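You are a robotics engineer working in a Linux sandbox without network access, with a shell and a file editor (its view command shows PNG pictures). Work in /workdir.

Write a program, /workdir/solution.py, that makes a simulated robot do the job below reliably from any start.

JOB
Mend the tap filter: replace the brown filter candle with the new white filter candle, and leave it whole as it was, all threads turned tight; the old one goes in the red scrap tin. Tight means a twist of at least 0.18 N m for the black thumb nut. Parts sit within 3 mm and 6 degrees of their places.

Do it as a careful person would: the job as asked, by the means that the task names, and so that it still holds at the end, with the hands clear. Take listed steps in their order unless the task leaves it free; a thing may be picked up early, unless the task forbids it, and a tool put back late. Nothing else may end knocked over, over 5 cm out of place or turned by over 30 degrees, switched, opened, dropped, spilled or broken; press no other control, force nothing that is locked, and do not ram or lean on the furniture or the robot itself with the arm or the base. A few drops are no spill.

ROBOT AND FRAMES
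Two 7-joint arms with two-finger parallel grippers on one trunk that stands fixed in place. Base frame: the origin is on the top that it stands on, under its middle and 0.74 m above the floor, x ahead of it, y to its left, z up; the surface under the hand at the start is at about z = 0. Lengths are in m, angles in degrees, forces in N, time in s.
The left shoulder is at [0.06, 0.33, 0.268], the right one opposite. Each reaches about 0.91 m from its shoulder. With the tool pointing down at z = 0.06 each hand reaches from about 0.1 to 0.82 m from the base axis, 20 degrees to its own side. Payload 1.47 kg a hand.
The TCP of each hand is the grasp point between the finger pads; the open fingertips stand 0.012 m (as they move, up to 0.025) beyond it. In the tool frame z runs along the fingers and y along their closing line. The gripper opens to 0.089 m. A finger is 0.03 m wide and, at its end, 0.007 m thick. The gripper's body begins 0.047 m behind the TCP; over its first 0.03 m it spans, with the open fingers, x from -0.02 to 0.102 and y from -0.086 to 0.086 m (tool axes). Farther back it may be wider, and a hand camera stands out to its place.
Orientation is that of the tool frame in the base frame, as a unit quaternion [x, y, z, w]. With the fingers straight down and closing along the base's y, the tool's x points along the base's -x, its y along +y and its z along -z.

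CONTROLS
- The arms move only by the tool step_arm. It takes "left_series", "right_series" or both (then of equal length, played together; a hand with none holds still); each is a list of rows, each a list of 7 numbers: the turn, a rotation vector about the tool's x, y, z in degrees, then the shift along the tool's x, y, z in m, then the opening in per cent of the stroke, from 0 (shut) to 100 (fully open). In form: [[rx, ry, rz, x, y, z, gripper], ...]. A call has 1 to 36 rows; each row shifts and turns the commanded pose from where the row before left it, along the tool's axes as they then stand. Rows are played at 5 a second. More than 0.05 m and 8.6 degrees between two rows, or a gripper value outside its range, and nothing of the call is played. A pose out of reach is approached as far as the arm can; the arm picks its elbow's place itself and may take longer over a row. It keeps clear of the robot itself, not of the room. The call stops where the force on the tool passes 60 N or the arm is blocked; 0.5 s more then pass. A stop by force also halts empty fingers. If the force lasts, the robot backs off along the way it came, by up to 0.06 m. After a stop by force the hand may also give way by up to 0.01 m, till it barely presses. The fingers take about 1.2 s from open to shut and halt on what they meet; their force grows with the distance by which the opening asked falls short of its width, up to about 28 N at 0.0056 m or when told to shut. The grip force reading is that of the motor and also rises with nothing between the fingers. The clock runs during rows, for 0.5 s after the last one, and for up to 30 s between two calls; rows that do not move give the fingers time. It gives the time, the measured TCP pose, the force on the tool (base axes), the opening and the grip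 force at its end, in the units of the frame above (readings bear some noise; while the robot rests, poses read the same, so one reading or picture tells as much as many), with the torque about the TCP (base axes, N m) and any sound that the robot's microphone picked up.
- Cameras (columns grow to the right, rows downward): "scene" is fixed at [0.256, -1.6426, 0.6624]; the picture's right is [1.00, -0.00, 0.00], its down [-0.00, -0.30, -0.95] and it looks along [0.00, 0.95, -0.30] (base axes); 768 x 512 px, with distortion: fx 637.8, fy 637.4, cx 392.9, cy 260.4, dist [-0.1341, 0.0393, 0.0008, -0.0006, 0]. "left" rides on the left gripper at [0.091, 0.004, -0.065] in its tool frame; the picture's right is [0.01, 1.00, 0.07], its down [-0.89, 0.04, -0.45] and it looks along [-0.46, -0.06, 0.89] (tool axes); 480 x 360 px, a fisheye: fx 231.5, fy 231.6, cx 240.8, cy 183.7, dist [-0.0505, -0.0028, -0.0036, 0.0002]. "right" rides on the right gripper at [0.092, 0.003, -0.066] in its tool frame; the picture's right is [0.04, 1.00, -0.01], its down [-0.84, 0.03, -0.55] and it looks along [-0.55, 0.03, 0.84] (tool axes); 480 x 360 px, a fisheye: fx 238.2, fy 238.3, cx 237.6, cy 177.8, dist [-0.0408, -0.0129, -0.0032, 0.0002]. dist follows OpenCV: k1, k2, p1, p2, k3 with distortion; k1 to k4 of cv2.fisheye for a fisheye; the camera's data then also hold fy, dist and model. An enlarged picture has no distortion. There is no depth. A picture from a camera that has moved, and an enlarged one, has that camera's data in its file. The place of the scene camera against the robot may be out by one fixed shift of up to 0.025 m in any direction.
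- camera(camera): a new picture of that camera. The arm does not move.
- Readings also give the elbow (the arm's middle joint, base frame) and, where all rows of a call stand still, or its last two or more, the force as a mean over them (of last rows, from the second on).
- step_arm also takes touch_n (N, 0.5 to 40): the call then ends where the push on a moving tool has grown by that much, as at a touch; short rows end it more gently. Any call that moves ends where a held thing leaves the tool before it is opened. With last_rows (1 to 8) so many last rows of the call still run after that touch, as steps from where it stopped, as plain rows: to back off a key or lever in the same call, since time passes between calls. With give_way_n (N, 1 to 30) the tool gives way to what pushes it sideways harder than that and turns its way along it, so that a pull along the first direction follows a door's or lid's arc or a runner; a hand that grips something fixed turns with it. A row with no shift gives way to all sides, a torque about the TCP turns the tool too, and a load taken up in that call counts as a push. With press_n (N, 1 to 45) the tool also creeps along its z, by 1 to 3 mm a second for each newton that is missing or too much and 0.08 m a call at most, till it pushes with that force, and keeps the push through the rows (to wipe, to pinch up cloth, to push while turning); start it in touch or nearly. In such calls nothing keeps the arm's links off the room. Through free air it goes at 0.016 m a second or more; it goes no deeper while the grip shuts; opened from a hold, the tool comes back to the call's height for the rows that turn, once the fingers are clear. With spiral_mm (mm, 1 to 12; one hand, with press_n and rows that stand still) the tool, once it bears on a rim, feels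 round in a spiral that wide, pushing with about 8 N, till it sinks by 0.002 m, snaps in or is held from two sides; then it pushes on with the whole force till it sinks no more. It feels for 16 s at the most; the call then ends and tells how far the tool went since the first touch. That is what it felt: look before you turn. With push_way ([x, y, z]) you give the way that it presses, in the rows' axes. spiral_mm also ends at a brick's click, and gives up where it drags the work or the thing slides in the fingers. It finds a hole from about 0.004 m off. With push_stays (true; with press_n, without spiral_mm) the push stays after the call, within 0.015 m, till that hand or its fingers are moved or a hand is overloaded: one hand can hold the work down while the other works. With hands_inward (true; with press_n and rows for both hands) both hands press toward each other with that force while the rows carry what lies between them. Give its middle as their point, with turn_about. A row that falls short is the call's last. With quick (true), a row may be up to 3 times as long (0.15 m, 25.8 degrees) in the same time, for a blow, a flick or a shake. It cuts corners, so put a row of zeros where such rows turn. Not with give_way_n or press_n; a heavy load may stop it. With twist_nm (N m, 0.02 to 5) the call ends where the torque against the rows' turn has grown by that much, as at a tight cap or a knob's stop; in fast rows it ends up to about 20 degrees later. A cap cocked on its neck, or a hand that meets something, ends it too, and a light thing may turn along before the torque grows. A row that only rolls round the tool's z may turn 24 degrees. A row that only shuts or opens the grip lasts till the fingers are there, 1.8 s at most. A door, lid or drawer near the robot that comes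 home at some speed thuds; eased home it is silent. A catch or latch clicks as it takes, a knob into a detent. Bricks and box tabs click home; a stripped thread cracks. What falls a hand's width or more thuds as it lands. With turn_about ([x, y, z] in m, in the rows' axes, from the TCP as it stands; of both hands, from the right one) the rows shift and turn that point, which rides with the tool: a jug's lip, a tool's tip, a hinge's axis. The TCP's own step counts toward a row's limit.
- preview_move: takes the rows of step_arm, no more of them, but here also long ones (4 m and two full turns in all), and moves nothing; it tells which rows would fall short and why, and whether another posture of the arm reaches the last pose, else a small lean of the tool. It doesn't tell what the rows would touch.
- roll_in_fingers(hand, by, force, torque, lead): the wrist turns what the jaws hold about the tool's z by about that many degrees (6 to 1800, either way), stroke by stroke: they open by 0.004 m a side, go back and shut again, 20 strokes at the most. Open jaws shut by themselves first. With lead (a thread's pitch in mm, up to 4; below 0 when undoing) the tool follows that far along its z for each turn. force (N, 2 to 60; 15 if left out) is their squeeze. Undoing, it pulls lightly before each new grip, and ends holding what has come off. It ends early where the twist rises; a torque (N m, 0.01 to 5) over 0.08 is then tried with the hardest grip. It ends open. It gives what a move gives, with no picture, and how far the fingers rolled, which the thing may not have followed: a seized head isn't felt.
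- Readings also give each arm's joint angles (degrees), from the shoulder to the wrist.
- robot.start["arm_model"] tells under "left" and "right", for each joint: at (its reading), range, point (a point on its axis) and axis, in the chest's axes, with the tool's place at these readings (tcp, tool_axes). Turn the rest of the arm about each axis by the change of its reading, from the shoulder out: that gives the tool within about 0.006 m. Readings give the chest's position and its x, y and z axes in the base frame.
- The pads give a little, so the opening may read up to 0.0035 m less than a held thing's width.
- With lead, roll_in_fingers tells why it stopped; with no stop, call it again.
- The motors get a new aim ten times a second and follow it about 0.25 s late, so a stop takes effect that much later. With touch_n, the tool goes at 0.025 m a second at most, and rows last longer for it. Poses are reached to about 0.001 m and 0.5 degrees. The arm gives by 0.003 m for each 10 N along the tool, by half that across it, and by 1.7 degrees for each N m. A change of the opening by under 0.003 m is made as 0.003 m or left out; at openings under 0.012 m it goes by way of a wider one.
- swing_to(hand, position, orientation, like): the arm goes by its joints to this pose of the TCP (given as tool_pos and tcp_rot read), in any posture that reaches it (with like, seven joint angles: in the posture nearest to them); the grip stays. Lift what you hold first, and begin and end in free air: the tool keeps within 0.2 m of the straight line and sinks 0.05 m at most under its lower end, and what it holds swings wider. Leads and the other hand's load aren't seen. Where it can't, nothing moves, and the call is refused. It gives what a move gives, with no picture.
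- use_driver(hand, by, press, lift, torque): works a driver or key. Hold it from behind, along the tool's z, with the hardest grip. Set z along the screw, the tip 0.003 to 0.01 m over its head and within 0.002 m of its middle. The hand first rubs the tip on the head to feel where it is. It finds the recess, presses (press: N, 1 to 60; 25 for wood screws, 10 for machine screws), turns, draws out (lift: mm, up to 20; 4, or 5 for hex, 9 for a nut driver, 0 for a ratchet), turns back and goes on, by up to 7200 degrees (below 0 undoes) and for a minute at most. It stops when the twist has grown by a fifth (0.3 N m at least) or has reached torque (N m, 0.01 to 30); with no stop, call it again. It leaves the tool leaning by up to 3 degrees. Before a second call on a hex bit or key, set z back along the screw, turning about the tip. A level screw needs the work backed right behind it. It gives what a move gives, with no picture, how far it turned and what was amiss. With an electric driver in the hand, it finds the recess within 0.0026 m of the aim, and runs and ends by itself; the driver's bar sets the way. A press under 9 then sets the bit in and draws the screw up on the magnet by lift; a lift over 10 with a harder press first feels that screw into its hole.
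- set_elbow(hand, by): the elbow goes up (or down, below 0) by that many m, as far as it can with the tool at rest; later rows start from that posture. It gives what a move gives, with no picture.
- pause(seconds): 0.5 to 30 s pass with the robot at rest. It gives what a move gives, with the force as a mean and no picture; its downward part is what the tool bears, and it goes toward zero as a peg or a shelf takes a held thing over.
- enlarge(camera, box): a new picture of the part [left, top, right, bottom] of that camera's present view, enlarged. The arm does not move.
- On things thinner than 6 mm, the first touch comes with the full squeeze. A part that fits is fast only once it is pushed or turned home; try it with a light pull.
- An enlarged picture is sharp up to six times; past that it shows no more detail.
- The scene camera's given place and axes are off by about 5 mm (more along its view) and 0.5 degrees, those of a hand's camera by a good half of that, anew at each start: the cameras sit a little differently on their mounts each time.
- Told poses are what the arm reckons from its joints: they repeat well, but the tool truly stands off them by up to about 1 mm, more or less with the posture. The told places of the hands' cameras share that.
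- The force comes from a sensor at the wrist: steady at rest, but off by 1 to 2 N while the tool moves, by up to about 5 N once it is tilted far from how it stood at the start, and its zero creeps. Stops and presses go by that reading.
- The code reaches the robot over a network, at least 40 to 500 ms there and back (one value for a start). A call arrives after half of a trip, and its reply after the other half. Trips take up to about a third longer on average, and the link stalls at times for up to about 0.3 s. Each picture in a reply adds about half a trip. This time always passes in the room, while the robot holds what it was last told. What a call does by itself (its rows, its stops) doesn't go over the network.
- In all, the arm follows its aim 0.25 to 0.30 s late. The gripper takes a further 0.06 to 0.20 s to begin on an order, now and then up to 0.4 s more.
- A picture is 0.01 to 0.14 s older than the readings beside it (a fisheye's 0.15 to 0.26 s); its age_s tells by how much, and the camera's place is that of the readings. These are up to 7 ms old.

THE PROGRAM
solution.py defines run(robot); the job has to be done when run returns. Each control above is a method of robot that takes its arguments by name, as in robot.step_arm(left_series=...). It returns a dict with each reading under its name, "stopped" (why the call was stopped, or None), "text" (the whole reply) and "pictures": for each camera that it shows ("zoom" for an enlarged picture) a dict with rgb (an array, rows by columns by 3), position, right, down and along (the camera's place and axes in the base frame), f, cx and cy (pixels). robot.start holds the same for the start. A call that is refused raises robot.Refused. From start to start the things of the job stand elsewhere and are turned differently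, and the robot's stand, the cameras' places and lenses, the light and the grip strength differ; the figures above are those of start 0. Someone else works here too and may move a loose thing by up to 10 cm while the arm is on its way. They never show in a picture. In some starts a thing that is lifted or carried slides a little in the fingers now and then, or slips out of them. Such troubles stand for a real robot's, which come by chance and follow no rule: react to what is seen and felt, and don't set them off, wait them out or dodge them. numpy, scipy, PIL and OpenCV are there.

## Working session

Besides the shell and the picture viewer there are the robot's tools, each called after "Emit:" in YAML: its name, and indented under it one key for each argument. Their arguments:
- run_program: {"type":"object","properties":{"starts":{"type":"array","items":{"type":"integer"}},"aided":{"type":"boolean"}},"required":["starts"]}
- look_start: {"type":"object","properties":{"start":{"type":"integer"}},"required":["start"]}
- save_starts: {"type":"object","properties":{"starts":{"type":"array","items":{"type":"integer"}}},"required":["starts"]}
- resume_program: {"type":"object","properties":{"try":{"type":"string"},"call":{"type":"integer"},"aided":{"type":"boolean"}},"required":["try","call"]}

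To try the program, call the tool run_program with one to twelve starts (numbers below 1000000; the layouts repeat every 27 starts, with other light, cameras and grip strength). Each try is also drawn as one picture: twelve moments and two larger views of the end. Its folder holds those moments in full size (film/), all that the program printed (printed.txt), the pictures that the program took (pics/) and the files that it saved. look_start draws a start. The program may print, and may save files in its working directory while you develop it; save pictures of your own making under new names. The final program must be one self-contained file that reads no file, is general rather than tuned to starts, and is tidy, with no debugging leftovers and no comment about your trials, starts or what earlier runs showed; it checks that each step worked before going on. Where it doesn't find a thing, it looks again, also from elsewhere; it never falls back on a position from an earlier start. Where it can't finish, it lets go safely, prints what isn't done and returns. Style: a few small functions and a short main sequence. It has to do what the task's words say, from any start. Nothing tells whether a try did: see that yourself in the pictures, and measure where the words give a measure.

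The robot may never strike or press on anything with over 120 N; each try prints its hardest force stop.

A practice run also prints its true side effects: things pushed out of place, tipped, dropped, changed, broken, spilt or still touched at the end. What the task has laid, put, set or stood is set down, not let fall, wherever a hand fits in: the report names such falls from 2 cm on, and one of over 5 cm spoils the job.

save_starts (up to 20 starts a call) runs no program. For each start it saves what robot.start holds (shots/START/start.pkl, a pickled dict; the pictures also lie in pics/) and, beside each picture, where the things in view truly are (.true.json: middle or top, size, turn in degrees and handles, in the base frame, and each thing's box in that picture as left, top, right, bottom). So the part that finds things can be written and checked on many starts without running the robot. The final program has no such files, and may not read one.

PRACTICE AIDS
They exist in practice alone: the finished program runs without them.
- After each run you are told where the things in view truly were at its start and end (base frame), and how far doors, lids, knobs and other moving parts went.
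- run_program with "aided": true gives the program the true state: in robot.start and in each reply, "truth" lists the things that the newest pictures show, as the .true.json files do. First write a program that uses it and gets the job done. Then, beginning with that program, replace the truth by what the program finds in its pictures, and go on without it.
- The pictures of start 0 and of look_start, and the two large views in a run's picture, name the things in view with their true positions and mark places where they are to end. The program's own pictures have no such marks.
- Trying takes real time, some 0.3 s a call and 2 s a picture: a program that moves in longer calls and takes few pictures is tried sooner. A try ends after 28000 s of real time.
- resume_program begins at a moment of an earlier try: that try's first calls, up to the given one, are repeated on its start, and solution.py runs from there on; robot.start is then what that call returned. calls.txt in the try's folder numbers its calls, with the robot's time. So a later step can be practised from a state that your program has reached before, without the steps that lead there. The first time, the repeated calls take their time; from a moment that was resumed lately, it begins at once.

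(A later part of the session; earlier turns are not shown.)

Emit:
run_program:
  starts: [0,2,3,21,4,5,8,9,10,11,14,17]
  aided: true

```text
start 0: the program ran to its end; ended at 766 s after 386 calls; force stops 0; side effects: none; picture: runs/010_start0/film.png
truly, at the start (base frame, m): blue filter foot middle [0.282, -0.153, 0.089], turned -46.0 degrees; white filter candle middle [0.141, 0.051, 0.058], turned -46.0 degrees; clear filter tube middle [0.282, -0.153, 0.086], turned -46.0 degrees; blue filter lid middle [0.282, -0.153, 0.147], turned -46.0 degrees; black thumb nut middle [0.282, -0.153, 0.169], turned -44.0 degrees; brown filter candle middle [0.282, -0.153, 0.086], turned -46.0 degrees; scrap top [0.405, -0.312, 0.004], turned -52.0 degrees; tap filter leaflet middle [0.502, 0.04, 0.133], turned -60.0 degrees; red scrap tin middle [0.405, -0.312, 0.014], turned -52.0 degrees; candle board middle [0.166, 0.056, 0.013], turned -11.0 degrees
truly, at the end (base frame, m): blue filter foot middle [0.285, -0.162, 0.089], turned -45.0 degrees; white filter candle middle [0.285, -0.162, 0.086], turned -108.0 degrees; clear filter tube middle [0.286, -0.162, 0.086], turned 105.0 degrees; blue filter lid middle [0.286, -0.162, 0.147], turned -60.0 degrees; black thumb nut middle [0.285, -0.162, 0.168], turned 110.0 degrees; brown filter candle middle [0.404, -0.312, 0.051], turned 1.0 degrees; scrap top [0.405, -0.312, 0.004], turned -52.0 degrees
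truly, parts that move: brown gift mailer front wall turns from 90 (shut) to 0 (open) degrees: 0 at the start, 0 to 0 on the way, 0 at the end; brown gift mailer right inner wall turns from 90 (shut) to 0 (open) degrees: 0 at the start, 0 to 0 on the way, 0 at the end; brown gift mailer right outer wall turns from 90 (shut) to 0 (open) degrees: -0 at the start, -0 to -0 on the way, -0 at the end

start 2: the program ran to its end; ended at 588 s after 347 calls; force stops 0; side effects: none; picture: runs/010_start2/film.png
truly, at the start (base frame, m): blue filter foot middle [0.25, -0.084, 0.083], turned -152.0 degrees; white filter candle middle [0.168, 0.149, 0.054], turned -161.0 degrees; clear filter tube middle [0.25, -0.084, 0.08], turned -152.0 degrees; blue filter lid middle [0.25, -0.084, 0.138], turned -152.0 degrees; black thumb nut middle [0.25, -0.084, 0.157], turned -152.0 degrees; brown filter candle middle [0.25, -0.084, 0.08], turned -152.0 degrees; scrap top [0.218, -0.306, 0.003], turned -82.0 degrees; tap filter leaflet middle [0.493, -0.106, 0.131], turned -89.0 degrees; candle board middle [0.179, 0.113, 0.011], turned -96.0 degrees; red scrap tin middle [0.218, -0.306, 0.015], turned -82.0 degrees
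truly, at the end (base frame, m): blue filter foot middle [0.254, -0.09, 0.083], turned -151.0 degrees; white filter candle middle [0.254, -0.089, 0.08], turned -175.0 degrees; clear filter tube middle [0.255, -0.089, 0.08], turned -151.0 degrees; blue filter lid middle [0.255, -0.089, 0.138], turned 164.0 degrees; black thumb nut middle [0.254, -0.09, 0.157], turned 39.0 degrees; brown filter candle middle [0.212, -0.308, 0.048], turned -22.0 degrees; scrap top [0.218, -0.306, 0.003], turned -82.0 degrees; pink wrapped soap middle [0.089, 0.572, 0.017], turned 102.0 degrees
truly, parts that move: brown gift mailer back wall turns from 90 (shut) to 0 (open) degrees: -0 at the start, -0 to -0 on the way, -0 at the end; brown gift mailer left outer wall turns from 90 (shut) to 0 (open) degrees: -0 at the start, -0 to -0 on the way, -0 at the end; brown gift mailer left back ear turns from 90 (shut) to 0 (open) degrees: 0 at the start, 0 to 0 on the way, 0 at the end; brown gift mailer lid turns from 90 (shut) to 0 (open) degrees: -0 at the start, -0 to -0 on the way, -0 at the end; brown gift mailer left inner wall turns from 90 (shut) to 0 (open) degrees: 0 at the start, 0 to 0 on the way, 0 at the end; brown gift mailer right lid wing turns from 90 (shut) to 0 (open) degrees: 0 at the start, 0 to 0 on the way, 0 at the end

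start 3: the program ran to its end; ended at 794 s after 373 calls; force stops 0; side effects: none; picture: runs/010_start3/film.png
truly, at the start (base frame, m): blue filter foot middle [0.17, -0.036, 0.085], turned -132.0 degrees; white filter candle middle [0.238, 0.215, 0.054], turned -100.0 degrees; clear filter tube middle [0.17, -0.036, 0.081], turned -132.0 degrees; blue filter lid middle [0.17, -0.036, 0.14], turned -132.0 degrees; black thumb nut middle [0.17, -0.036, 0.16], turned -132.0 degrees; brown filter candle middle [0.17, -0.036, 0.081], turned -132.0 degrees; scrap top [0.204, -0.252, 0.003], turned -66.0 degrees; tap filter leaflet middle [0.531, -0.036, 0.131], turned -85.0 degrees; candle board middle [0.219, 0.19, 0.012], turned -79.0 degrees; red scrap tin middle [0.204, -0.252, 0.014], turned -66.0 degrees
truly, at the end (base frame, m): blue filter foot middle [0.171, -0.037, 0.085], turned -134.0 degrees; white filter candle middle [0.171, -0.037, 0.081], turned -86.0 degrees; clear filter tube middle [0.17, -0.037, 0.081], turned -119.0 degrees; blue filter lid middle [0.17, -0.038, 0.14], turned 71.0 degrees; black thumb nut middle [0.171, -0.037, 0.16], turned 22.0 degrees; brown filter candle middle [0.197, -0.256, 0.048], turned -134.0 degrees; scrap top [0.204, -0.252, 0.003], turned -66.0 degrees; pink wrapped soap middle [0.149, 0.581, 0.009], turned -58.0 degrees; folded red t-shirt middle [0.004, 0.68, 0.009], turned -92.0 degrees
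Setback: the right hand did not get where it was sent.

start 21: the program ran to its end; ended at 372 s after 230 calls; force stops 0; side effects: tf glass is still touched; picture: runs/010_start21/film.png
truly, at the start (base frame, m): blue filter foot middle [0.238, -0.287, 0.082], turned -79.0 degrees; white filter candle middle [0.115, -0.02, 0.053], turned -19.0 degrees; clear filter tube middle [0.238, -0.287, 0.079], turned -79.0 degrees; blue filter lid middle [0.238, -0.287, 0.135], turned -79.0 degrees; black thumb nut middle [0.238, -0.287, 0.155], turned -79.0 degrees; brown filter candle middle [0.238, -0.287, 0.079], turned -79.0 degrees; scrap top [0.382, -0.43, 0.003], turned -45.0 degrees; tap filter leaflet middle [0.562, -0.1, 0.132], turned -57.0 degrees; red scrap tin middle [0.382, -0.43, 0.014], turned -45.0 degrees
truly, at the end (base frame, m): blue filter foot middle [0.237, -0.289, 0.082], turned -79.0 degrees; white filter candle middle [0.115, -0.02, 0.053], turned -19.0 degrees; clear filter tube middle [0.194, -0.206, 0.14], turned -75.0 degrees; blue filter lid middle [0.33, -0.184, 0.011], turned -49.0 degrees; black thumb nut middle [0.376, -0.29, 0.008], turned 135.0 degrees; brown filter candle middle [0.237, -0.289, 0.079], turned -79.0 degrees; scrap top [0.382, -0.43, 0.003], turned -45.0 degrees; candle board middle [0.163, -0.037, 0.012], turned -33.0 degrees; red scrap tin middle [0.382, -0.43, 0.014], turned -45.0 degrees; tap filter leaflet middle [0.562, -0.1, 0.132], turned -57.0 degrees
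truly, parts that move: brown gift mailer front wall turns from 90 (shut) to 0 (open) degrees: 0 at the start, 0 to 0 on the way, 0 at the end
Setback: the left hand did not get where it was sent.
Setback: the left hand did not get where it was sent.
Setback: the left hand did not get where it was sent.
Setback: the left hand did not get where it was sent.
Setback: the left hand did not get where it was sent.
Setback: the left hand did not get where it was sent.
Setback: the left hand did not get where it was sent.
Setback: the left hand did not get where it was sent.
Setback: the left hand did not get where it was sent.
Setback: the left hand did not get where it was sent.
Setback: the left hand did not get where it was sent.
Setback: the left hand did not get where it was sent.
Setback: the left hand did not get where it was sent.
Setback: the left hand did not get where it was sent.
Setback: the left hand did not get where it was sent.
Setback: the left hand did not get where it was sent.
Setback: the left hand did not get where it was sent.
Setback: the left hand did not get where it was sent.
Setback: the left hand did not get where it was sent.
Setback: the left hand did not get where it was sent.
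Setback: the left hand did not get where it was sent.
Setback: the left hand did not get where it was sent.
Setback: the left hand did not get where it was sent.
Setback: the left hand did not get where it was sent.
Not done: take off clear tube
Not done: scrap brown candle
Not done: put back white candle
Not done: put back clear tube
Not done: put back lid
Not done: put back thumb nut
Not done: tighten

start 4: the program ran to its end; ended at 589 s after 347 calls; force stops 0; side effects: none; picture: runs/010_start4/film.png
truly, at the start (base frame, m): blue filter foot middle [0.386, -0.273, 0.08], turned -39.0 degrees; white filter candle middle [0.235, -0.096, 0.049], turned -12.0 degrees; clear filter tube middle [0.386, -0.273, 0.076], turned -39.0 degrees; blue filter lid middle [0.386, -0.273, 0.136], turned -39.0 degrees; black thumb nut middle [0.386, -0.273, 0.159], turned -161.0 degrees; brown filter candle middle [0.386, -0.273, 0.076], turned -39.0 degrees; scrap top [0.495, -0.43, -0.005], turned -45.0 degrees; tap filter leaflet middle [0.588, -0.078, 0.124], turned -65.0 degrees; candle board middle [0.269, -0.077, 0.004], turned -62.0 degrees; red scrap tin middle [0.495, -0.43, 0.005], turned -45.0 degrees
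truly, at the end (base frame, m): blue filter foot middle [0.385, -0.276, 0.08], turned -39.0 degrees; white filter candle middle [0.386, -0.275, 0.076], turned -43.0 degrees; clear filter tube middle [0.386, -0.276, 0.076], turned -100.0 degrees; blue filter lid middle [0.386, -0.276, 0.136], turned -55.0 degrees; black thumb nut middle [0.385, -0.276, 0.157], turned -45.0 degrees; brown filter candle middle [0.494, -0.428, 0.042], turned 82.0 degrees; scrap top [0.495, -0.43, -0.005], turned -45.0 degrees
truly, parts that move: brown gift mailer front wall turns from 90 (shut) to 0 (open) degrees: 0 at the start, 0 to 0 on the way, 0 at the end

start 5: the program ran to its end; ended at 576 s after 341 calls; force stops 0; side effects: none; picture: runs/010_start5/film.png
truly, at the start (base frame, m): blue filter foot middle [0.308, -0.107, 0.083], turned -16.0 degrees; white filter candle middle [0.158, 0.082, 0.053], turned 28.0 degrees; clear filter tube middle [0.308, -0.107, 0.08], turned -16.0 degrees; blue filter lid middle [0.308, -0.107, 0.136], turned -16.0 degrees; black thumb nut middle [0.308, -0.107, 0.157], turned 175.0 degrees; brown filter candle middle [0.308, -0.107, 0.08], turned -16.0 degrees; scrap top [0.375, -0.329, 0.003], turned -64.0 degrees; tap filter leaflet middle [0.543, 0.015, 0.132], turned -56.0 degrees; red scrap tin middle [0.375, -0.329, 0.015], turned -64.0 degrees; candle board middle [0.182, 0.079, 0.012], turned -57.0 degrees
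truly, at the end (base frame, m): blue filter foot middle [0.308, -0.108, 0.083], turned -16.0 degrees; white filter candle middle [0.308, -0.108, 0.08], turned -3.0 degrees; clear filter tube middle [0.308, -0.108, 0.079], turned -77.0 degrees; blue filter lid middle [0.308, -0.108, 0.136], turned -17.0 degrees; black thumb nut middle [0.308, -0.108, 0.155], turned -129.0 degrees; brown filter candle middle [0.375, -0.329, 0.047], turned 90.0 degrees; scrap top [0.375, -0.329, 0.003], turned -64.0 degrees
truly, parts that move: brown gift mailer back wall turns from 90 (shut) to 0 (open) degrees: -0 at the start, -0 to -0 on the way, -0 at the end; brown gift mailer lid turns from 90 (shut) to 0 (open) degrees: -0 at the start, -0 to -0 on the way, -0 at the end; brown gift mailer left outer wall turns from 90 (shut) to 0 (open) degrees: -0 at the start, -0 to -0 on the way, -0 at the end

start 8: the program ran to its end; ended at 608 s after 358 calls; force stops 0; side effects: none; picture: runs/010_start8/film.png
truly, at the start (base frame, m): blue filter foot middle [0.434, -0.098, 0.08], turned -84.0 degrees; white filter candle middle [0.191, -0.056, 0.049], turned 146.0 degrees; clear filter tube middle [0.434, -0.098, 0.076], turned -84.0 degrees; blue filter lid middle [0.434, -0.098, 0.135], turned -84.0 degrees; black thumb nut middle [0.434, -0.098, 0.157], turned -85.0 degrees; brown filter candle middle [0.434, -0.098, 0.076], turned -84.0 degrees; scrap top [0.592, -0.308, -0.003], turned -46.0 degrees; tap filter leaflet middle [0.633, 0.031, 0.126], turned -32.0 degrees; candle board middle [0.244, -0.072, 0.006], turned -49.0 degrees; red scrap tin middle [0.592, -0.308, 0.007], turned -46.0 degrees
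truly, at the end (base frame, m): blue filter foot middle [0.434, -0.099, 0.08], turned -84.0 degrees; white filter candle middle [0.434, -0.099, 0.076], turned 133.0 degrees; clear filter tube middle [0.434, -0.099, 0.076], turned -69.0 degrees; blue filter lid middle [0.435, -0.099, 0.135], turned 128.0 degrees; black thumb nut middle [0.434, -0.099, 0.155], turned -150.0 degrees; brown filter candle middle [0.594, -0.307, 0.043], turned 36.0 degrees; scrap top [0.592, -0.308, -0.003], turned -46.0 degrees
Setback: the table was not felt where it should be.
Setback: the table was not felt where it should be.

start 9: the program ran to its end; ended at 1367 s after 488 calls; force stops 0; side effects: none; picture: runs/010_start9/film.png
truly, at the start (base frame, m): blue filter foot middle [0.299, -0.11, 0.076], turned 18.0 degrees; white filter candle middle [0.112, 0.076, 0.047], turned -28.0 degrees; clear filter tube middle [0.299, -0.11, 0.073], turned 18.0 degrees; blue filter lid middle [0.299, -0.11, 0.13], turned 18.0 degrees; black thumb nut middle [0.299, -0.11, 0.152], turned -109.0 degrees; brown filter candle middle [0.299, -0.11, 0.073], turned 18.0 degrees; scrap top [0.479, -0.23, -0.003], turned -60.0 degrees; tap filter leaflet middle [0.508, 0.109, 0.125], turned -34.0 degrees; red scrap tin middle [0.479, -0.23, 0.007], turned -60.0 degrees
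truly, at the end (base frame, m): blue filter foot middle [0.297, -0.113, 0.076], turned 18.0 degrees; white filter candle middle [0.296, -0.113, 0.073], turned -43.0 degrees; clear filter tube middle [0.383, -0.277, 0.019], turned 27.0 degrees; blue filter lid middle [0.28, 0.025, 0.004], turned 26.0 degrees; black thumb nut middle [0.435, -0.094, 0.001], turned 137.0 degrees; brown filter candle middle [0.477, -0.238, 0.041], turned 137.0 degrees; scrap top [0.478, -0.241, -0.003], turned -59.0 degrees; red scrap tin middle [0.478, -0.241, 0.007], turned -59.0 degrees; tap filter leaflet middle [0.508, 0.109, 0.125], turned -34.0 degrees
truly, parts that move: brown gift mailer back wall turns from 90 (shut) to 0 (open) degrees: -0 at the start, -0 to -0 on the way, -0 at the end; brown gift mailer right inner wall turns from 90 (shut) to 0 (open) degrees: 0 at the start, 0 to 0 on the way, 0 at the end; brown gift mailer left outer wall turns from 90 (shut) to 0 (open) degrees: -0 at the start, -0 to -0 on the way, -0 at the end
Setback: the clear tube left the fingers.
Setback: the clear tube left the fingers.
Setback: the clear tube was not found.
Setback: the clear tube was not found.
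Setback: the clear tube was not found.
Setback: the clear tube was not found.
Setback: the clear tube was not found.
Setback: the clear tube was not found.
Setback: the clear tube was not found.
Setback: the clear tube was not found.
Setback: the clear tube was not found.
Setback: the clear tube was not found.
Setback: the clear tube was not found.
Setback: the clear tube was not found.
Setback: the clear tube was not found.
Setback: the clear tube was not found.
Setback: the fingers did not get hold of the clear tube.
Setback: the clear tube is not where it was.
Setback: the fingers met something on their way down.
Setback: the fingers met something on their way down.
Not done: put back clear tube
Not done: put back lid
Not done: put back thumb nut
Not done: tighten

start 10: the program ran to its end; ended at 551 s after 340 calls; force stops 0; side effects: none; picture: runs/010_start10/film.png
truly, at the start (base frame, m): blue filter foot middle [0.308, -0.293, 0.086], turned -97.0 degrees; white filter candle middle [0.283, -0.117, 0.056], turned -75.0 degrees; clear filter tube middle [0.308, -0.293, 0.083], turned -97.0 degrees; blue filter lid middle [0.308, -0.293, 0.141], turned -97.0 degrees; black thumb nut middle [0.308, -0.293, 0.162], turned -126.0 degrees; brown filter candle middle [0.308, -0.293, 0.083], turned -97.0 degrees; scrap top [0.513, -0.463, 0.004], turned -18.0 degrees; candle board middle [0.249, -0.089, 0.013], turned -63.0 degrees; tap filter leaflet middle [0.593, -0.049, 0.132], turned -43.0 degrees; red scrap tin middle [0.513, -0.463, 0.015], turned -18.0 degrees
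truly, at the end (base frame, m): blue filter foot middle [0.308, -0.294, 0.086], turned -97.0 degrees; white filter candle middle [0.308, -0.294, 0.083], turned -105.0 degrees; clear filter tube middle [0.308, -0.294, 0.083], turned -83.0 degrees; blue filter lid middle [0.309, -0.294, 0.141], turned -159.0 degrees; black thumb nut middle [0.308, -0.294, 0.161], turned 33.0 degrees; brown filter candle middle [0.513, -0.464, 0.049], turned 24.0 degrees; scrap top [0.513, -0.463, 0.004], turned -18.0 degrees
truly, parts that move: brown gift mailer right lid wing turns from 90 (shut) to 0 (open) degrees: 0 at the start, 0 to 0 on the way, 0 at the end; brown gift mailer lid turns from 90 (shut) to 0 (open) degrees: -0 at the start, -0 to -0 on the way, -0 at the end

start 11: the program ran to its end; ended at 780 s after 430 calls; force stops 0; side effects: none; picture: runs/010_start11/film.png
truly, at the start (base frame, m): blue filter foot middle [0.255, -0.049, 0.085], turned -79.0 degrees; white filter candle middle [0.164, 0.148, 0.055], turned -124.0 degrees; clear filter tube middle [0.255, -0.049, 0.082], turned -79.0 degrees; blue filter lid middle [0.255, -0.049, 0.141], turned -79.0 degrees; black thumb nut middle [0.255, -0.049, 0.161], turned -79.0 degrees; brown filter candle middle [0.255, -0.049, 0.082], turned -79.0 degrees; scrap top [0.317, -0.227, 0.002], turned -71.0 degrees; tap filter leaflet middle [0.531, 0.043, 0.131], turned -74.0 degrees; candle board middle [0.173, 0.201, 0.011], turned -80.0 degrees; red scrap tin middle [0.317, -0.227, 0.014], turned -71.0 degrees
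truly, at the end (base frame, m): blue filter foot middle [0.255, -0.053, 0.085], turned -80.0 degrees; white filter candle middle [0.254, -0.053, 0.082], turned -124.0 degrees; clear filter tube middle [0.254, -0.053, 0.082], turned -131.0 degrees; blue filter lid middle [0.255, -0.053, 0.141], turned 12.0 degrees; black thumb nut middle [0.255, -0.053, 0.161], turned -31.0 degrees; brown filter candle middle [0.313, -0.223, 0.048], turned -69.0 degrees; scrap top [0.317, -0.227, 0.002], turned -71.0 degrees
Setback: the clear tube left the fingers.
Setback: the clear tube is not where it was.

start 14: the program ran to its end; ended at 629 s after 393 calls; force stops 2, the hardest at 88 N; side effects: none; picture: runs/010_start14/film.png
truly, at the start (base frame, m): blue filter foot middle [0.362, -0.143, 0.075], turned -56.0 degrees; white filter candle middle [0.203, 0.006, 0.046], turned 24.0 degrees; clear filter tube middle [0.362, -0.143, 0.072], turned -56.0 degrees; blue filter lid middle [0.362, -0.143, 0.128], turned -56.0 degrees; black thumb nut middle [0.362, -0.143, 0.149], turned 60.0 degrees; brown filter candle middle [0.362, -0.143, 0.072], turned -56.0 degrees; scrap top [0.439, -0.345, -0.004], turned -67.0 degrees; tap filter leaflet middle [0.575, 0.025, 0.125], turned -47.0 degrees; red scrap tin middle [0.439, -0.345, 0.007], turned -67.0 degrees
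truly, at the end (base frame, m): blue filter foot middle [0.358, -0.146, 0.075], turned -56.0 degrees; white filter candle middle [0.359, -0.145, 0.072], turned -6.0 degrees; clear filter tube middle [0.359, -0.146, 0.072], turned -42.0 degrees; blue filter lid middle [0.359, -0.146, 0.128], turned -57.0 degrees; black thumb nut middle [0.358, -0.146, 0.147], turned 156.0 degrees; brown filter candle middle [0.438, -0.343, 0.04], turned -41.0 degrees; scrap top [0.439, -0.345, -0.004], turned -67.0 degrees
truly, parts that move: brown gift mailer back wall turns from 90 (shut) to 0 (open) degrees: -0 at the start, -0 to -0 on the way, -0 at the end; brown gift mailer lid turns from 90 (shut) to 0 (open) degrees: -0 at the start, -0 to -0 on the way, -0 at the end; brown gift mailer right outer wall turns from 90 (shut) to 0 (open) degrees: -0 at the start, -0 to -0 on the way, -0 at the end; brown gift mailer right back ear turns from 90 (shut) to 0 (open) degrees: 0 at the start, 0 to 0 on the way, 0 at the end; brown gift mailer right inner wall turns from 90 (shut) to 0 (open) degrees: 0 at the start, 0 to 0 on the way, 0 at the end
Setback: the left hand did not get where it was sent.
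Setback: the left hand did not get where it was sent.

start 17: the program ran to its end; ended at 655 s after 372 calls; force stops 0; side effects: none; picture: runs/010_start17/film.png
truly, at the start (base frame, m): blue filter foot middle [0.408, -0.125, 0.079], turned -68.0 degrees; white filter candle middle [0.188, -0.014, 0.049], turned 28.0 degrees; clear filter tube middle [0.408, -0.125, 0.076], turned -68.0 degrees; blue filter lid middle [0.408, -0.125, 0.134], turned -68.0 degrees; black thumb nut middle [0.408, -0.125, 0.156], turned 170.0 degrees; brown filter candle middle [0.408, -0.125, 0.076], turned -68.0 degrees; scrap top [0.484, -0.362, -0.002], turned -52.0 degrees; tap filter leaflet middle [0.579, 0.033, 0.126], turned -36.0 degrees; candle board middle [0.191, -0.05, 0.006], turned -89.0 degrees
truly, at the end (base frame, m): blue filter foot middle [0.412, -0.127, 0.079], turned -66.0 degrees; white filter candle middle [0.413, -0.126, 0.076], turned -2.0 degrees; clear filter tube middle [0.412, -0.127, 0.076], turned -61.0 degrees; blue filter lid middle [0.412, -0.127, 0.133], turned -67.0 degrees; black thumb nut middle [0.412, -0.127, 0.153], turned 19.0 degrees; brown filter candle middle [0.486, -0.364, 0.043], turned 50.0 degrees; scrap top [0.484, -0.362, -0.002], turned -52.0 degrees
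truly, parts that move: brown gift mailer back wall turns from 90 (shut) to 0 (open) degrees: -0 at the start, -0 to -0 on the way, -0 at the end; brown gift mailer right inner wall turns from 90 (shut) to 0 (open) degrees: 0 at the start, 0 to 0 on the way, 0 at the end; brown gift mailer lid turns from 90 (shut) to 0 (open) degrees: -0 at the start, -0 to -0 on the way, -0 at the end
```

```bash
cd /workdir && for s in 14 21 9 8 3 11; do echo "== $s"; grep -n '!!' runs/010_start$s/log.txt | head -6 | cut -c1-140; done; grep -h 'STOP' runs/010_start14/log.txt | grep -v 'force on the tool changed' | grep -v twist | cut -c1-300
```

```text
== 14
444:!! Setback: the left hand did not get where it was sent. c341
462:!! Setback: the left hand did not get where it was sent. c353
== 21
37:!! Setback: the left hand did not get where it was sent. c39
55:!! Setback: the left hand did not get where it was sent. c59
62:!! Setback: the left hand did not get where it was sent. c63
69:!! Setback: the left hand did not get where it was sent. c67
225:!! Setback: the left hand did not get where it was sent. c192
232:!! Setback: the left hand did not get where it was sent. c194
== 9
285:!! Setback: the clear tube left the fingers. c216
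319:!! Setback: the clear tube left the fingers. c239
339:!! Setback: the clear tube was not found. c253
358:!! Setback: the clear tube was not found. c267
377:!! Setback: the clear tube was not found. c281
396:!! Setback: the clear tube was not found. c295
== 8
23:!! Setback: the table was not felt where it should be. c22
34:!! Setback: the table was not felt where it should be. c31
== 3
208:!! Setback: the right hand did not get where it was sent. c172
== 11
180:!! Setback: the clear tube left the fingers. c156
337:!! Setback: the clear tube is not where it was. c271
   c276 t428 r step_ 2 ('press_n', 8) ('spiral_mm', 3) [0.3577, -0.1453, 0.1746] h-195 l0.2 F [0.4, -0.1, 1.4] Tz 0.0 w 0.0245 j [17, -20, 14, 146, 6, 54, 42] STOP row 2 (right hand): it sank and bears again, or is held from two sides; the com EXTRA the right tool went since the first touch: [-0.001
   c340 t539 l step_ 20 [0.3175, -0.0466, 0.2185] h-157 l31.8 F [0.2, -0.1, 2.2] Tz 0.03 w 0.0 j [45, -18, 9, 148, 34, 23, 49] STOP row 6 (right hand): the force on the tool passed its limit at 88 N (the reading
   c352 t562 l step_ 21 [0.3305, -0.0718, 0.1844] h-158 l43.8 F [0.1, 0.4, -2.0] Tz 0.01 w 0.0 j [66, -5, 0, 141, 104, -2, -16] STOP row 21 (left hand): the force on the tool passed its limit at 71 N (the reading
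```

```bash
cd /workdir && sed -n 425,475p runs/010_start14/log.txt | grep -v 'search#' | cut -c1-260
```

```text
   c324 t511 r step_ 31 ('twist_nm', 0.12) [0.3586, -0.1453, 0.1666] h45 l0.1 F [0.1, 3.3, 0.5] Tz 0.01 w 0.0247 j [-2, -22, 33, 146, 15, 54, 155] 
   c325 t512 r step_ 1 [0.3589, -0.1458, 0.1679] h45 l0.1 F [0.6, -0.4, 0.6] Tz 0.01 w 0.0329 j [-2, -22, 33, 146, 15, 54, 155] 
   c326 t515 r step_ 13 [0.3586, -0.1459, 0.1689] h-15 l0.3 F [0.0, -0.6, 0.4] Tz 0.01 w 0.0329 j [42, -19, -10, 146, -4, 53, -130] 
   c327 t516 r step_ 1 [0.3587, -0.1458, 0.1691] h-15 l0.3 F [0.5, -0.3, 0.6] Tz 0.0 w 0.024 j [42, -19, -10, 146, -4, 53, -130] 
   c328 t520 r step_ 31 ('twist_nm', 0.12) [0.3577, -0.146, 0.1688] h-141 l0.2 F [-0.2, -0.3, 0.5] Tz -0.12 w 0.024 j [23, -19, 8, 146, 4, 53, -10] STOP row 14 (right hand): the torque grew by the amount asked; the commanded pose is
   c329 t521 r step_ 1 [0.3577, -0.146, 0.1689] h-140 l0.2 F [0.1, -0.8, 0.6] Tz 0.01 w 0.0331 j [23, -19, 8, 146, 3, 53, -11] 
   c330 t522 r step_ 3 [0.3579, -0.1459, 0.1675] h-81 l0.5 F [0.4, -0.7, 1.0] Tz 0.01 w 0.0331 j [32, -18, 0, 146, 0, 53, -67] 
   c331 t523 r step_ 1 [0.3584, -0.1459, 0.1673] h-81 l0.4 F [2.5, -0.2, 0.9] Tz 0.02 w 0.0247 j [32, -18, 0, 146, 0, 53, -67] 
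   c332 t524 r step_ 1 [0.3584, -0.1459, 0.1673] h-81 l0.4 F [0.9, -0.6, 1.1] Tz 0.02 w 0.0247 j [32, -18, 0, 146, 0, 53, -67] 
   c333 t529 r step_ 36 ('twist_nm', 0.3) [0.3584, -0.146, 0.1672] h-107 l0.4 F [0.2, -0.8, 0.8] Tz -0.13 w 0.0247 j [28, -18, 4, 146, 2, 53, -43] STOP row 15 (right hand): the torque grew by the amount asked; the commanded pose is
   c334 t530 r step_ 1 [0.3583, -0.146, 0.1673] h-106 l0.4 F [0.0, -1.0, 0.5] Tz 0.01 w 0.0329 j [28, -18, 4, 146, 2, 53, -43] 
   c335 t531 r step_ 2 [0.3581, -0.1458, 0.1675] h-80 l0.4 F [0.1, -0.4, 0.5] Tz 0.0 w 0.0329 j [32, -18, 0, 146, 0, 53, -69] 
   c336 t532 r step_ 1 [0.3584, -0.1457, 0.1676] h-80 l0.4 F [1.3, -0.8, 0.7] Tz 0.04 w 0.0247 j [32, -18, 0, 146, 0, 53, -68] 
   c337 t535 r step_ 36 ('twist_nm', 0.3) [0.3584, -0.1457, 0.1677] h-94 l0.3 F [0.4, -0.4, 0.5] Tz -0.14 w 0.024 j [30, -18, 2, 146, 1, 53, -55] STOP row 9 (right hand): the torque grew by the amount asked; the commanded pose is 
# let_go c337 t535
   c338 t536 r step_ 1 [0.3583, -0.1457, 0.1677] h-94 l0.3 F [0.2, -0.7, 0.6] Tz 0.01 w 0.042 j [30, -18, 2, 146, 1, 53, -55] 
   c339 t537 l step_ 3 [0.3287, -0.0699, 0.0937] h-158 l40.3 F [0.2, 0.5, -0.3] Tz -0.01 w 0.0 j [73, 8, -12, 136, 130, 8, -44] 
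   c340 t539 l step_ 20 [0.3175, -0.0466, 0.2185] h-157 l31.8 F [0.2, -0.1, 2.2] Tz 0.03 w 0.0 j [45, -18, 9, 148, 34, 23, 49] STOP row 6 (right hand): the force on the tool passed its limit at 88 N (the reading
   c341 t541 l step_ 5 [0.3301, -0.072, 0.0926] h-157 l41.8 F [0.0, 0.1, 0.2] Tz 0.0 w 0.0 j [78, 9, -19, 136, 136, 9, -50] 
!! Setback: the left hand did not get where it was sent. c341
# let_go c341 t541
   c342 t542 r step_ 1 [0.3628, -0.1215, 0.2029] h-91 l5.8 F [-0.1, -0.4, 0.7] Tz 0.01 w 0.072 j [31, -22, 2, 144, 4, 52, -58] 
   c343 t544 l step_ 3 [0.3188, -0.0474, 0.1525] h-157 l41.6 F [-0.2, 0.0, 0.1] Tz 0.03 w 0.0 j [78, -6, -15, 144, 111, 1, -25] 
   c344 t548 l step_ 18 [0.3214, 0.238, 0.3656] h-127 l0.8 F [0.3, 0.0, 0.4] Tz 0.02 w 0.0 j [12, -39, 5, 128, 3, 90, 68] 
   c345 t551 l swing 0 [0.2707, 0.693, 0.3681] h-120 l0.1 F [0.2, -0.2, -0.5] Tz 0.01 w 0.0 j [-42, -11, -15, 105, -3, 86, 3] 
   c346 t552 r step_ 1 [0.3627, -0.1216, 0.2029] h-91 l5.8 F [0.0, -0.6, 0.6] Tz 0.01 w 0.072 j [31, -22, 2, 144, 4, 52, -58] 
## tighten c346 t552
   c347 t553 r step_ 3 [0.3588, -0.1457, 0.2028] h-90 l0.4 F [0.5, -0.7, 1.0] Tz 0.01 w 0.0439 j [30, -22, 2, 143, 0, 59, -59] 
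  T black thumb nut [0.358, -0.145, 0.154] -> [0.358, -0.146, 0.147] yaw 157.0 tilt 0
  fit#128 support 0.75 moved [1.0, 0.1, 0.0]
 = locate_filter right hand err [0.8, 0.7, -0.1]
 = locate right hand thumb nut
# steady left hand right hand c350 t554
   c351 t558 l swing 0 [0.3023, 0.1882, 0.3682] h-138 l0.1 F [0.1, 0.5, -0.6] Tz 0.02 w 0.0 j [19, -38, 7, 126, 4, 91, 67] 
   c352 t562 l step_ 21 [0.3305, -0.0718, 0.1844] h-158 l43.8 F [0.1, 0.4, -2.0] Tz 0.01 w 0.0 j [66, -5, 0, 141, 104, -2, -16] STOP row 21 (left hand): the force on the tool passed its limit at 71 N (the reading
   c353 t568 l step_ 19 [0.3066, 0.1875, 0.3677] h-139 l0.4 F [0.1, 0.1, 0.2] Tz 0.01 w 0.0 j [18, -37, 8, 126, 5, 91, 66] 
!! Setback: the left hand did not get where it was sent. c353
# let_go c353 t568
   c354 t569 r step_ 1 [0.345, -0.1673, 0.1647] h-94 l8.4 F [0.0, -0.8, 0.8] Tz 0.0 w 0.0744 j [28, -17, 4, 144, -4, 60, -52] 
   c355 t570 r step_ 1 [0.3447, -0.1675, 0.2034] h-94 l8.4 F [0.4, -0.8, 0.8] Tz -0.01 w 0.0744 j [28, -20, 4, 140, -3, 67, -53] 
## tighten c355 t570
   c356 t573 l swing 0 [0.271, 0.6935, 0.3677] h-120 l0.3 F [0.2, 0.0, -0.2] Tz 0.02 w 0.0 j [-42, -11, -15, 106, -3, 85, 3] 
   c357 t575 r step_ 4 [0.3589, -0.1454, 0.2031] h-90 l0.4 F [0.6, -0.6, 0.5] Tz 0.0 w 0.0444 j [30, -21, 2, 142, 1, 59, -59] 
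  fit#130 support 0.75 moved [0.9, -0.4, 0.0]
 = locate_filter right hand err [0.7, 0.3, -0.1]
 = locate right hand thumb nut
# steady left hand right hand c360 t576
   c361 t579 l swing 0 [0.312, 0.2086, 0.3682] h64 l0.2 F [0.2, 0.4, 0.0] Tz 0.01 w 0.0 j [32, -38, -4, 127, -3, 91, -86] 
   c362 t584 l step_ 19 [0.3138, -0.0777, 0.0852] h32 l40.0 F [0.2, 0.2, 0.1] Tz 0.01 w 0.0 j [57, 12, 0, 155, -1, -28, -89] 
```

```bash
cd /workdir && sed -n 1,72p runs/010_start21/log.txt | grep -v 'search#' | cut -c1-290; echo ...; sed -n 205,240p runs/010_start21/log.txt | grep -v 'search#' | cut -c1-330
```

```text
## survey c0 t0
   c1 t1 r step_ 1 [0.4024, -0.4684, 0.4228] h0 l0.0 F [0.0, 0.1, -0.2] Tz 0.0 w 0.0888 j [-60, -21, 28, 103, 10, 96, 148] 
   c2 t4 r swing 0 [0.2698, -0.694, 0.3673] h-240 l0.2 F [0.0, -0.2, 0.1] Tz 0.0 w 0.0888 j [-45, -11, -13, 106, -2, 85, 2] 
   c3 t5 l step_ 1 [0.4628, -0.0195, 0.3793] h0 l0.0 F [-0.1, 0.1, -0.3] Tz 0.0 w 0.0888 j [29, 13, 14, 76, -3, 91, -137] 
   c4 t9 l swing 0 [0.2693, 0.6935, 0.3684] h-120 l0.3 F [0.1, 0.0, 0.1] Tz 0.0 w 0.0888 j [-42, -12, -16, 106, -3, 85, 3] 
   c5 t12 l swing 0 [0.4806, 0.0497, 0.4198] h15 l0.3 F [0.6, 0.1, 0.0] Tz 0.01 w 0.0888 j [32, 9, 2, 74, 0, 97, -131] 
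   c8 t15 l swing 0 [0.2798, 0.12, 0.4199] h20 l14.6 F [-0.2, -0.5, 0.0] Tz -0.02 w 0.0888 j [39, -24, -4, 108, 11, 104, -122] 
   c11 t20 l swing 0 [0.2697, 0.6938, 0.3684] h-120 l0.3 F [0.1, -0.1, 0.0] Tz 0.0 w 0.0888 j [-41, -11, -16, 106, -3, 85, 3] 
   c12 t21 r swing 0 [0.4797, -0.2788, 0.4206] h-170 l19.7 F [-0.1, -0.3, 0.1] Tz 0.05 w 0.0888 j [-16, -26, 17, 116, 11, 70, -12] 
   c15 t25 r swing 0 [0.2794, -0.1404, 0.4203] h-20 l14.8 F [-0.1, -0.1, 0.2] Tz -0.01 w 0.0888 j [40, -26, -6, 109, 9, 105, -124] 
 = find_tin [ 0.38  -0.438  0.   ]
 = find_tin None
 = find_tin [ 0.381 -0.431  0.   ]
 = find_tin None
 = survey err [1.0, -1.0, 0.0] scale 1.000 true 0.964 err [1.0, -4.0, -1.5] tilt 0.0 true 0 [ 0.381 -0.431  0.   ] [0.382, -0.43, 0.003]
## touch_table c17 t26
   c18 t38 r swing 0 [0.2694, -0.694, 0.3678] h-240 l0.2 F [0.2, 0.1, 0.3] Tz -0.01 w 0.0888 j [-41, -11, -16, 106, -3, 86, 3] 
   c19 t41 l swing 0 [0.2086, 0.093, 0.3682] h-228 l0.3 F [0.0, 0.4, 0.3] Tz -0.01 w 0.0888 j [42, -39, 11, 127, 6, 91, 2] 
   c20 t46 l step_ 17 [0.2391, -0.1507, 0.0838] h-240 l0.5 F [0.2, 0.0, 0.2] Tz 0.0 w 0.0 j [47, 21, 24, 117, -11, 44, 17] 
   c23 t48 l step_ 1 [0.2389, -0.1505, 0.0839] h-240 l0.0 F [0.2, 0.3, 0.2] Tz 0.0 w 0.0 j [47, 21, 24, 117, -12, 44, 18] 
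   c24 t51 l step_ 12 ('touch_n', 4) [0.239, -0.1501, 0.0291] h-240 l0.1 F [0.1, 0.4, -0.2] Tz -0.01 w 0.0 j [49, 27, 21, 118, -16, 37, 21] 
   c25 t53 l step_ 12 ('touch_n', 4) [0.2393, -0.1502, 0.024] h-240 l0.0 F [0.2, 0.1, 0.1] Tz -0.01 w 0.0 j [49, 28, 21, 118, -16, 36, 21] STOP row 5 (left hand): the force on the tool changed by as much as was asked; the c
 = lower left hand 4.1
 = touch_table err [1.0, -1.0, -0.3] scale 1.000 true 0.964
## unscrew c25 t53
## measure left hand c25 t53
   c26 t57 l step_ 17 [0.2397, -0.2878, 0.2701] h-134 l0.3 F [0.4, 0.2, -0.2] Tz 0.0 w 0.0888 j [69, 37, 8, 58, -5, 85, 122] 
   c30 t62 l step_ 13 [0.2791, -0.2877, 0.2099] h-214 l12.2 F [0.1, 0.0, -0.1] Tz -0.01 w 0.0888 j [59, 31, 18, 81, -20, 60, 49] 
   c34 t67 l step_ 13 [0.279, -0.248, 0.2151] h66 l9.9 F [0.1, 0.1, -0.3] Tz 0.0 w 0.0888 j [54, 41, 30, 64, -25, 88, -32] 
   c38 t71 l step_ 13 [0.2789, -0.2482, 0.2146] h15 l3.7 F [-0.2, -0.3, -0.1] Tz 0.0 w 0.0888 j [42, 36, 41, 77, -27, 76, -80]  EXTRA left hand out of reach, approached as far as the arm can: row 9 (row 9: the arm would meet the other arm; short by 0.0 m and 7.0 degrees)
   c39 t73 l step_ 9 [0.2789, -0.248, 0.2148] h67 l10.2 F [0.3, 0.0, -0.1] Tz 0.01 w 0.0888 j [55, 42, 30, 63, -25, 89, -32] 
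!! Setback: the left hand did not get where it was sent. c39
# let_go c39 t73
   c40 t74 l step_ 1 [0.2789, -0.248, 0.2152] h66 l10.2 F [0.3, 0.3, -0.2] Tz 0.01 w 0.0888 j [55, 42, 30, 63, -25, 89, -32] 
   c41 t75 l step_ 1 [0.2789, -0.2478, 0.2164] h66 l10.2 F [0.1, -0.1, -0.1] Tz 0.0 w 0.0888 j [55, 42, 30, 62, -25, 89, -32] 
## unscrew c41 t75
## measure left hand c41 t75
   c42 t80 l step_ 22 [0.2379, -0.2901, 0.2693] h-134 l0.2 F [0.2, 0.1, -0.1] Tz 0.01 w 0.0888 j [71, 38, 6, 57, -3, 85, 122] 
   c46 t85 l step_ 13 [0.2772, -0.2902, 0.2106] h-214 l12.5 F [0.5, 0.3, -0.2] Tz -0.02 w 0.0888 j [61, 31, 16, 81, -19, 60, 48] 
   c50 t90 l step_ 13 [0.2766, -0.2498, 0.2142] h66 l10.2 F [0.3, 0.3, 0.1] Tz 0.0 w 0.0888 j [56, 42, 28, 63, -24, 88, -33] 
   c54 t95 l step_ 13 [0.2367, -0.1701, 0.2145] h-14 l0.1 F [0.7, 0.3, -0.3] Tz 0.01 w 0.0888 j [25, 18, 52, 104, -16, 65, -112] 
  fit#13 support 0.83 moved [0.8, -0.2, 0.0] scale 0.9597 cam [-1.8, 0.4, 3.9] [0.15 0.15 0.15]
 = measure left hand err [0.8, -0.2, -0.2] scale 0.960 true 0.964
   c58 t99 l step_ 23 [0.2506, -0.1806, 0.2144] h14 l0.1 F [0.8, 0.0, 0.0] Tz 0.0 w 0.0448 j [30, 20, 46, 100, -16, 66, -86]  EXTRA left hand out of reach, approached as far as the arm can: row 5 (row 5: the arm would meet the other arm; short by 0.002 m and 3.0 degrees)
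   c59 t100 l step_ 6 [0.25, -0.1799, 0.2136] h14 l0.0 F [0.7, 0.2, 0.0] Tz 0.0 w 0.0448 j [30, 20, 46, 100, -16, 66, -86]  EXTRA left hand out of reach, approached as far as the arm can: row 1 (row 1: the arm would meet the other arm; short by 0.002 m and 3.0 degrees)
!! Setback: the left hand did not get where it was sent. c59
# let_go c59 t100
   c60 t102 l step_ 1 [0.25, -0.18, 0.2136] h14 l0.1 F [0.5, 0.0, -0.2] Tz 0.0 w 0.0748 j [30, 20, 46, 100, -16, 66, -86] 
   c61 t102 l step_ 1 [0.2499, -0.18, 0.2136] h14 l0.1 F [0.7, 0.0, -0.3] Tz 0.0 w 0.0748 j [30, 20, 46, 100, -16, 66, -86] 
## unscrew c61 t102
   c62 t104 l step_ 27 [0.25, -0.18, 0.2136] h14 l0.0 F [0.5, 0.2, -0.3] Tz 0.0 w 0.0448 j [30, 20, 46, 100, -16, 66, -86]  EXTRA left hand out of reach, approached as far as the arm can: row 2 (row 2: the arm would meet the other arm; short by 0.003 m and 8.0 degrees)
   c63 t105 l step_ 2 [0.25, -0.1799, 0.2136] h14 l0.0 F [0.5, 0.2, -0.1] Tz 0.0 w 0.0448 j [30, 20, 46, 100, -16, 66, -86] 
!! Setback: the left hand did not get where it was sent. c63
# let_go c63 t105
   c64 t106 l step_ 1 [0.2499, -0.1799, 0.2135] h14 l0.0 F [0.6, 0.1, -0.2] Tz 0.0 w 0.0748 j [30, 20, 46, 100, -16, 66, -86] 
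   c65 t107 l step_ 1 [0.25, -0.1799, 0.2135] h14 l0.0 F [0.5, 0.2, -0.4] Tz 0.0 w 0.0748 j [30, 20, 46, 100, -16, 66, -86] 
## unscrew c65 t107
   c66 t109 l step_ 10 [0.25, -0.18, 0.2135] h14 l0.0 F [0.7, 0.2, -0.3] Tz 0.0 w 0.0448 j [30, 20, 46, 100, -16, 66, -86]  EXTRA left hand out of reach, approached as far as the arm can: row 2 (row 2: the arm would meet the other arm; short by 0.01 m and 8.0 degrees)
   c67 t110 l step_ 2 [0.25, -0.18, 0.2135] h14 l0.0 F [0.5, 0.1, -0.2] Tz 0.0 w 0.0448 j [30, 20, 46, 100, -16, 66, -86] 
!! Setback: the left hand did not get where it was sent. c67
# let_go c67 t110
   c68 t111 l step_ 1 [0.25, -0.1799, 0.2135] h14 l0.0 F [0.7, 0.2, -0.2] Tz 0.0 w 0.0748 j [30, 20, 46, 100, -16, 66, -86] 
   c69 t112 l step_ 1 [0.25, -0.18, 0.2135] h14 l0.0 F [0.7, 0.1, 0.0] Tz 0.0 w 0.0748 j [30, 20, 46, 100, -16, 66, -86] 
...
   c178 t303 r step_ 1 [0.3305, -0.1841, 0.0377] h-120 l0.0 F [-1.0, -0.4, 0.0] Tz 0.01 w 0.05 j [70, -8, -45, 162, -14, 25, -21] 
   c179 t304 r step_ 2 [0.33, -0.184, 0.0784] h-120 l0.2 F [-0.5, -0.1, 0.1] Tz 0.0 w 0.05 j [65, -19, -40, 160, -21, 36, -16] 
## take_off clear tube c179 t304
   c180 t308 r step_ 14 [0.3072, -0.1965, 0.3682] h-120 l0.2 F [-0.6, -0.5, 0.8] Tz 0.01 w 0.05 j [63, -42, -22, 126, -14, 94, -14] 
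   c181 t310 r swing 0 [0.2696, -0.6938, 0.3679] h-240 l0.1 F [-0.5, -0.3, 0.5] Tz 0.0 w 0.05 j [-42, -11, -15, 106, -3, 85, 3] 
   c182 t313 l swing 0 [0.1914, 0.083, 0.3679] h-183 l0.1 F [0.6, -0.1, -0.1] Tz 0.0 w 0.0 j [52, -38, 7, 127, 4, 91, 54] 
   c183 t319 l step_ 19 [0.2373, -0.2893, 0.2096] h-195 l0.4 F [0.5, 0.0, -0.2] Tz 0.0 w 0.0728 j [63, 38, 18, 69, -11, 75, 65] 
  T blue filter lid [0.33, -0.186, 0.047] -> [0.33, -0.184, 0.011] yaw -49.0 tilt 0
  fit#45 support 0.79 moved [0.0, -0.0, 0.0]
 = locate_filter left hand err [0.3, -0.2, -0.2]
 = locate left hand clear tube
   c187 t321 l step_ 1 [0.2374, -0.2894, 0.21] h-195 l0.1 F [0.3, -0.1, 0.1] Tz 0.0 w 0.0728 j [63, 38, 18, 68, -11, 76, 65] 
   c188 t325 l step_ 17 ('touch_n', 4) [0.2378, -0.2896, 0.1287] h-195 l0.2 F [0.5, 0.1, 0.0] Tz -0.01 w 0.0728 j [62, 41, 17, 76, -12, 64, 65] 
   c189 t326 l step_ 1 [0.2377, -0.2896, 0.129] h-195 l0.2 F [0.4, 0.3, 0.4] Tz 0.0 w 0.0528 j [62, 41, 17, 76, -12, 64, 66] 
   c190 t330 l step_ 14 [0.2373, -0.2895, 0.2794] h-195 l0.3 F [0.4, 0.0, -0.7] Tz 0.0 w 0.0528 j [65, 40, 17, 54, -11, 88, 64] 
 = take clear tube left lean 0
# park left hand c190 t330
   c191 t332 l step_ 15 [0.197, -0.2086, 0.1951] h-195 l0.3 F [0.6, -0.1, -0.4] Tz 0.01 w 0.0528 j [59, 19, 19, 100, -7, 63, 65]  EXTRA left hand out of reach, approached as far as the arm can: row 9 (row 9: the arm would meet the other arm; short by 0.009 m and 0.0 degrees)
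   c192 t333 l step_ 10 [0.1971, -0.2088, 0.1952] h-195 l0.3 F [0.7, 0.0, -0.5] Tz 0.0 w 0.0528 j [59, 19, 19, 100, -7, 63, 65]  EXTRA left hand out of reach, approached as far as the arm can: row 1 (row 1: the arm would meet the other arm; short by 0.008 m and 0.0 degrees)
!! Setback: the left hand did not get where it was sent. c192
# let_go c192 t333
## take_off clear tube c192 t333
 = take clear tube left lean 0
# park left hand c192 t333
   c193 t334 l step_ 10 [0.1971, -0.2088, 0.1953] h-195 l0.3 F [0.5, -0.1, -0.6] Tz 0.0 w 0.0528 j [59, 19, 19, 100, -7, 63, 65]  EXTRA left hand out of reach, approached as far as the arm can: row 2 (row 2: the arm would meet the other arm; short by 0.01 m and 7.0 degrees)
   c194 t335 l step_ 1 [0.1971, -0.2088, 0.1953] h-195 l0.3 F [0.3, 0.2, -0.6] Tz 0.0 w 0.0528 j [59, 19, 19, 100, -7, 63, 65] 
!! Setback: the left hand did not get where it was sent. c194
# let_go c194 t335
## take_off clear tube c194 t335
 = take clear tube left lean 0
# park left hand c194 t335
   c195 t336 l step_ 17 [0.1971, -0.2088, 0.1953] h-195 l0.3 F [0.5, 0.0, -0.3] Tz 0.0 w 0.0528 j [59, 19, 19, 100, -7, 63, 65]  EXTRA left hand out of reach, approached as far as the arm can: row 2 (row 2: the arm would meet the other arm; short by 0.005 m and 8.0 degrees)
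   c196 t337 l step_ 1 [0.1971, -0.2088, 0.1953] h-195 l0.3 F [0.6, -0.1, -0.6] Tz 0.0 w 0.0528 j [59, 19, 19, 100, -7, 63, 65] 
!! Setback: the left hand did not get where it was sent. c196
# let_go c196 t337
```

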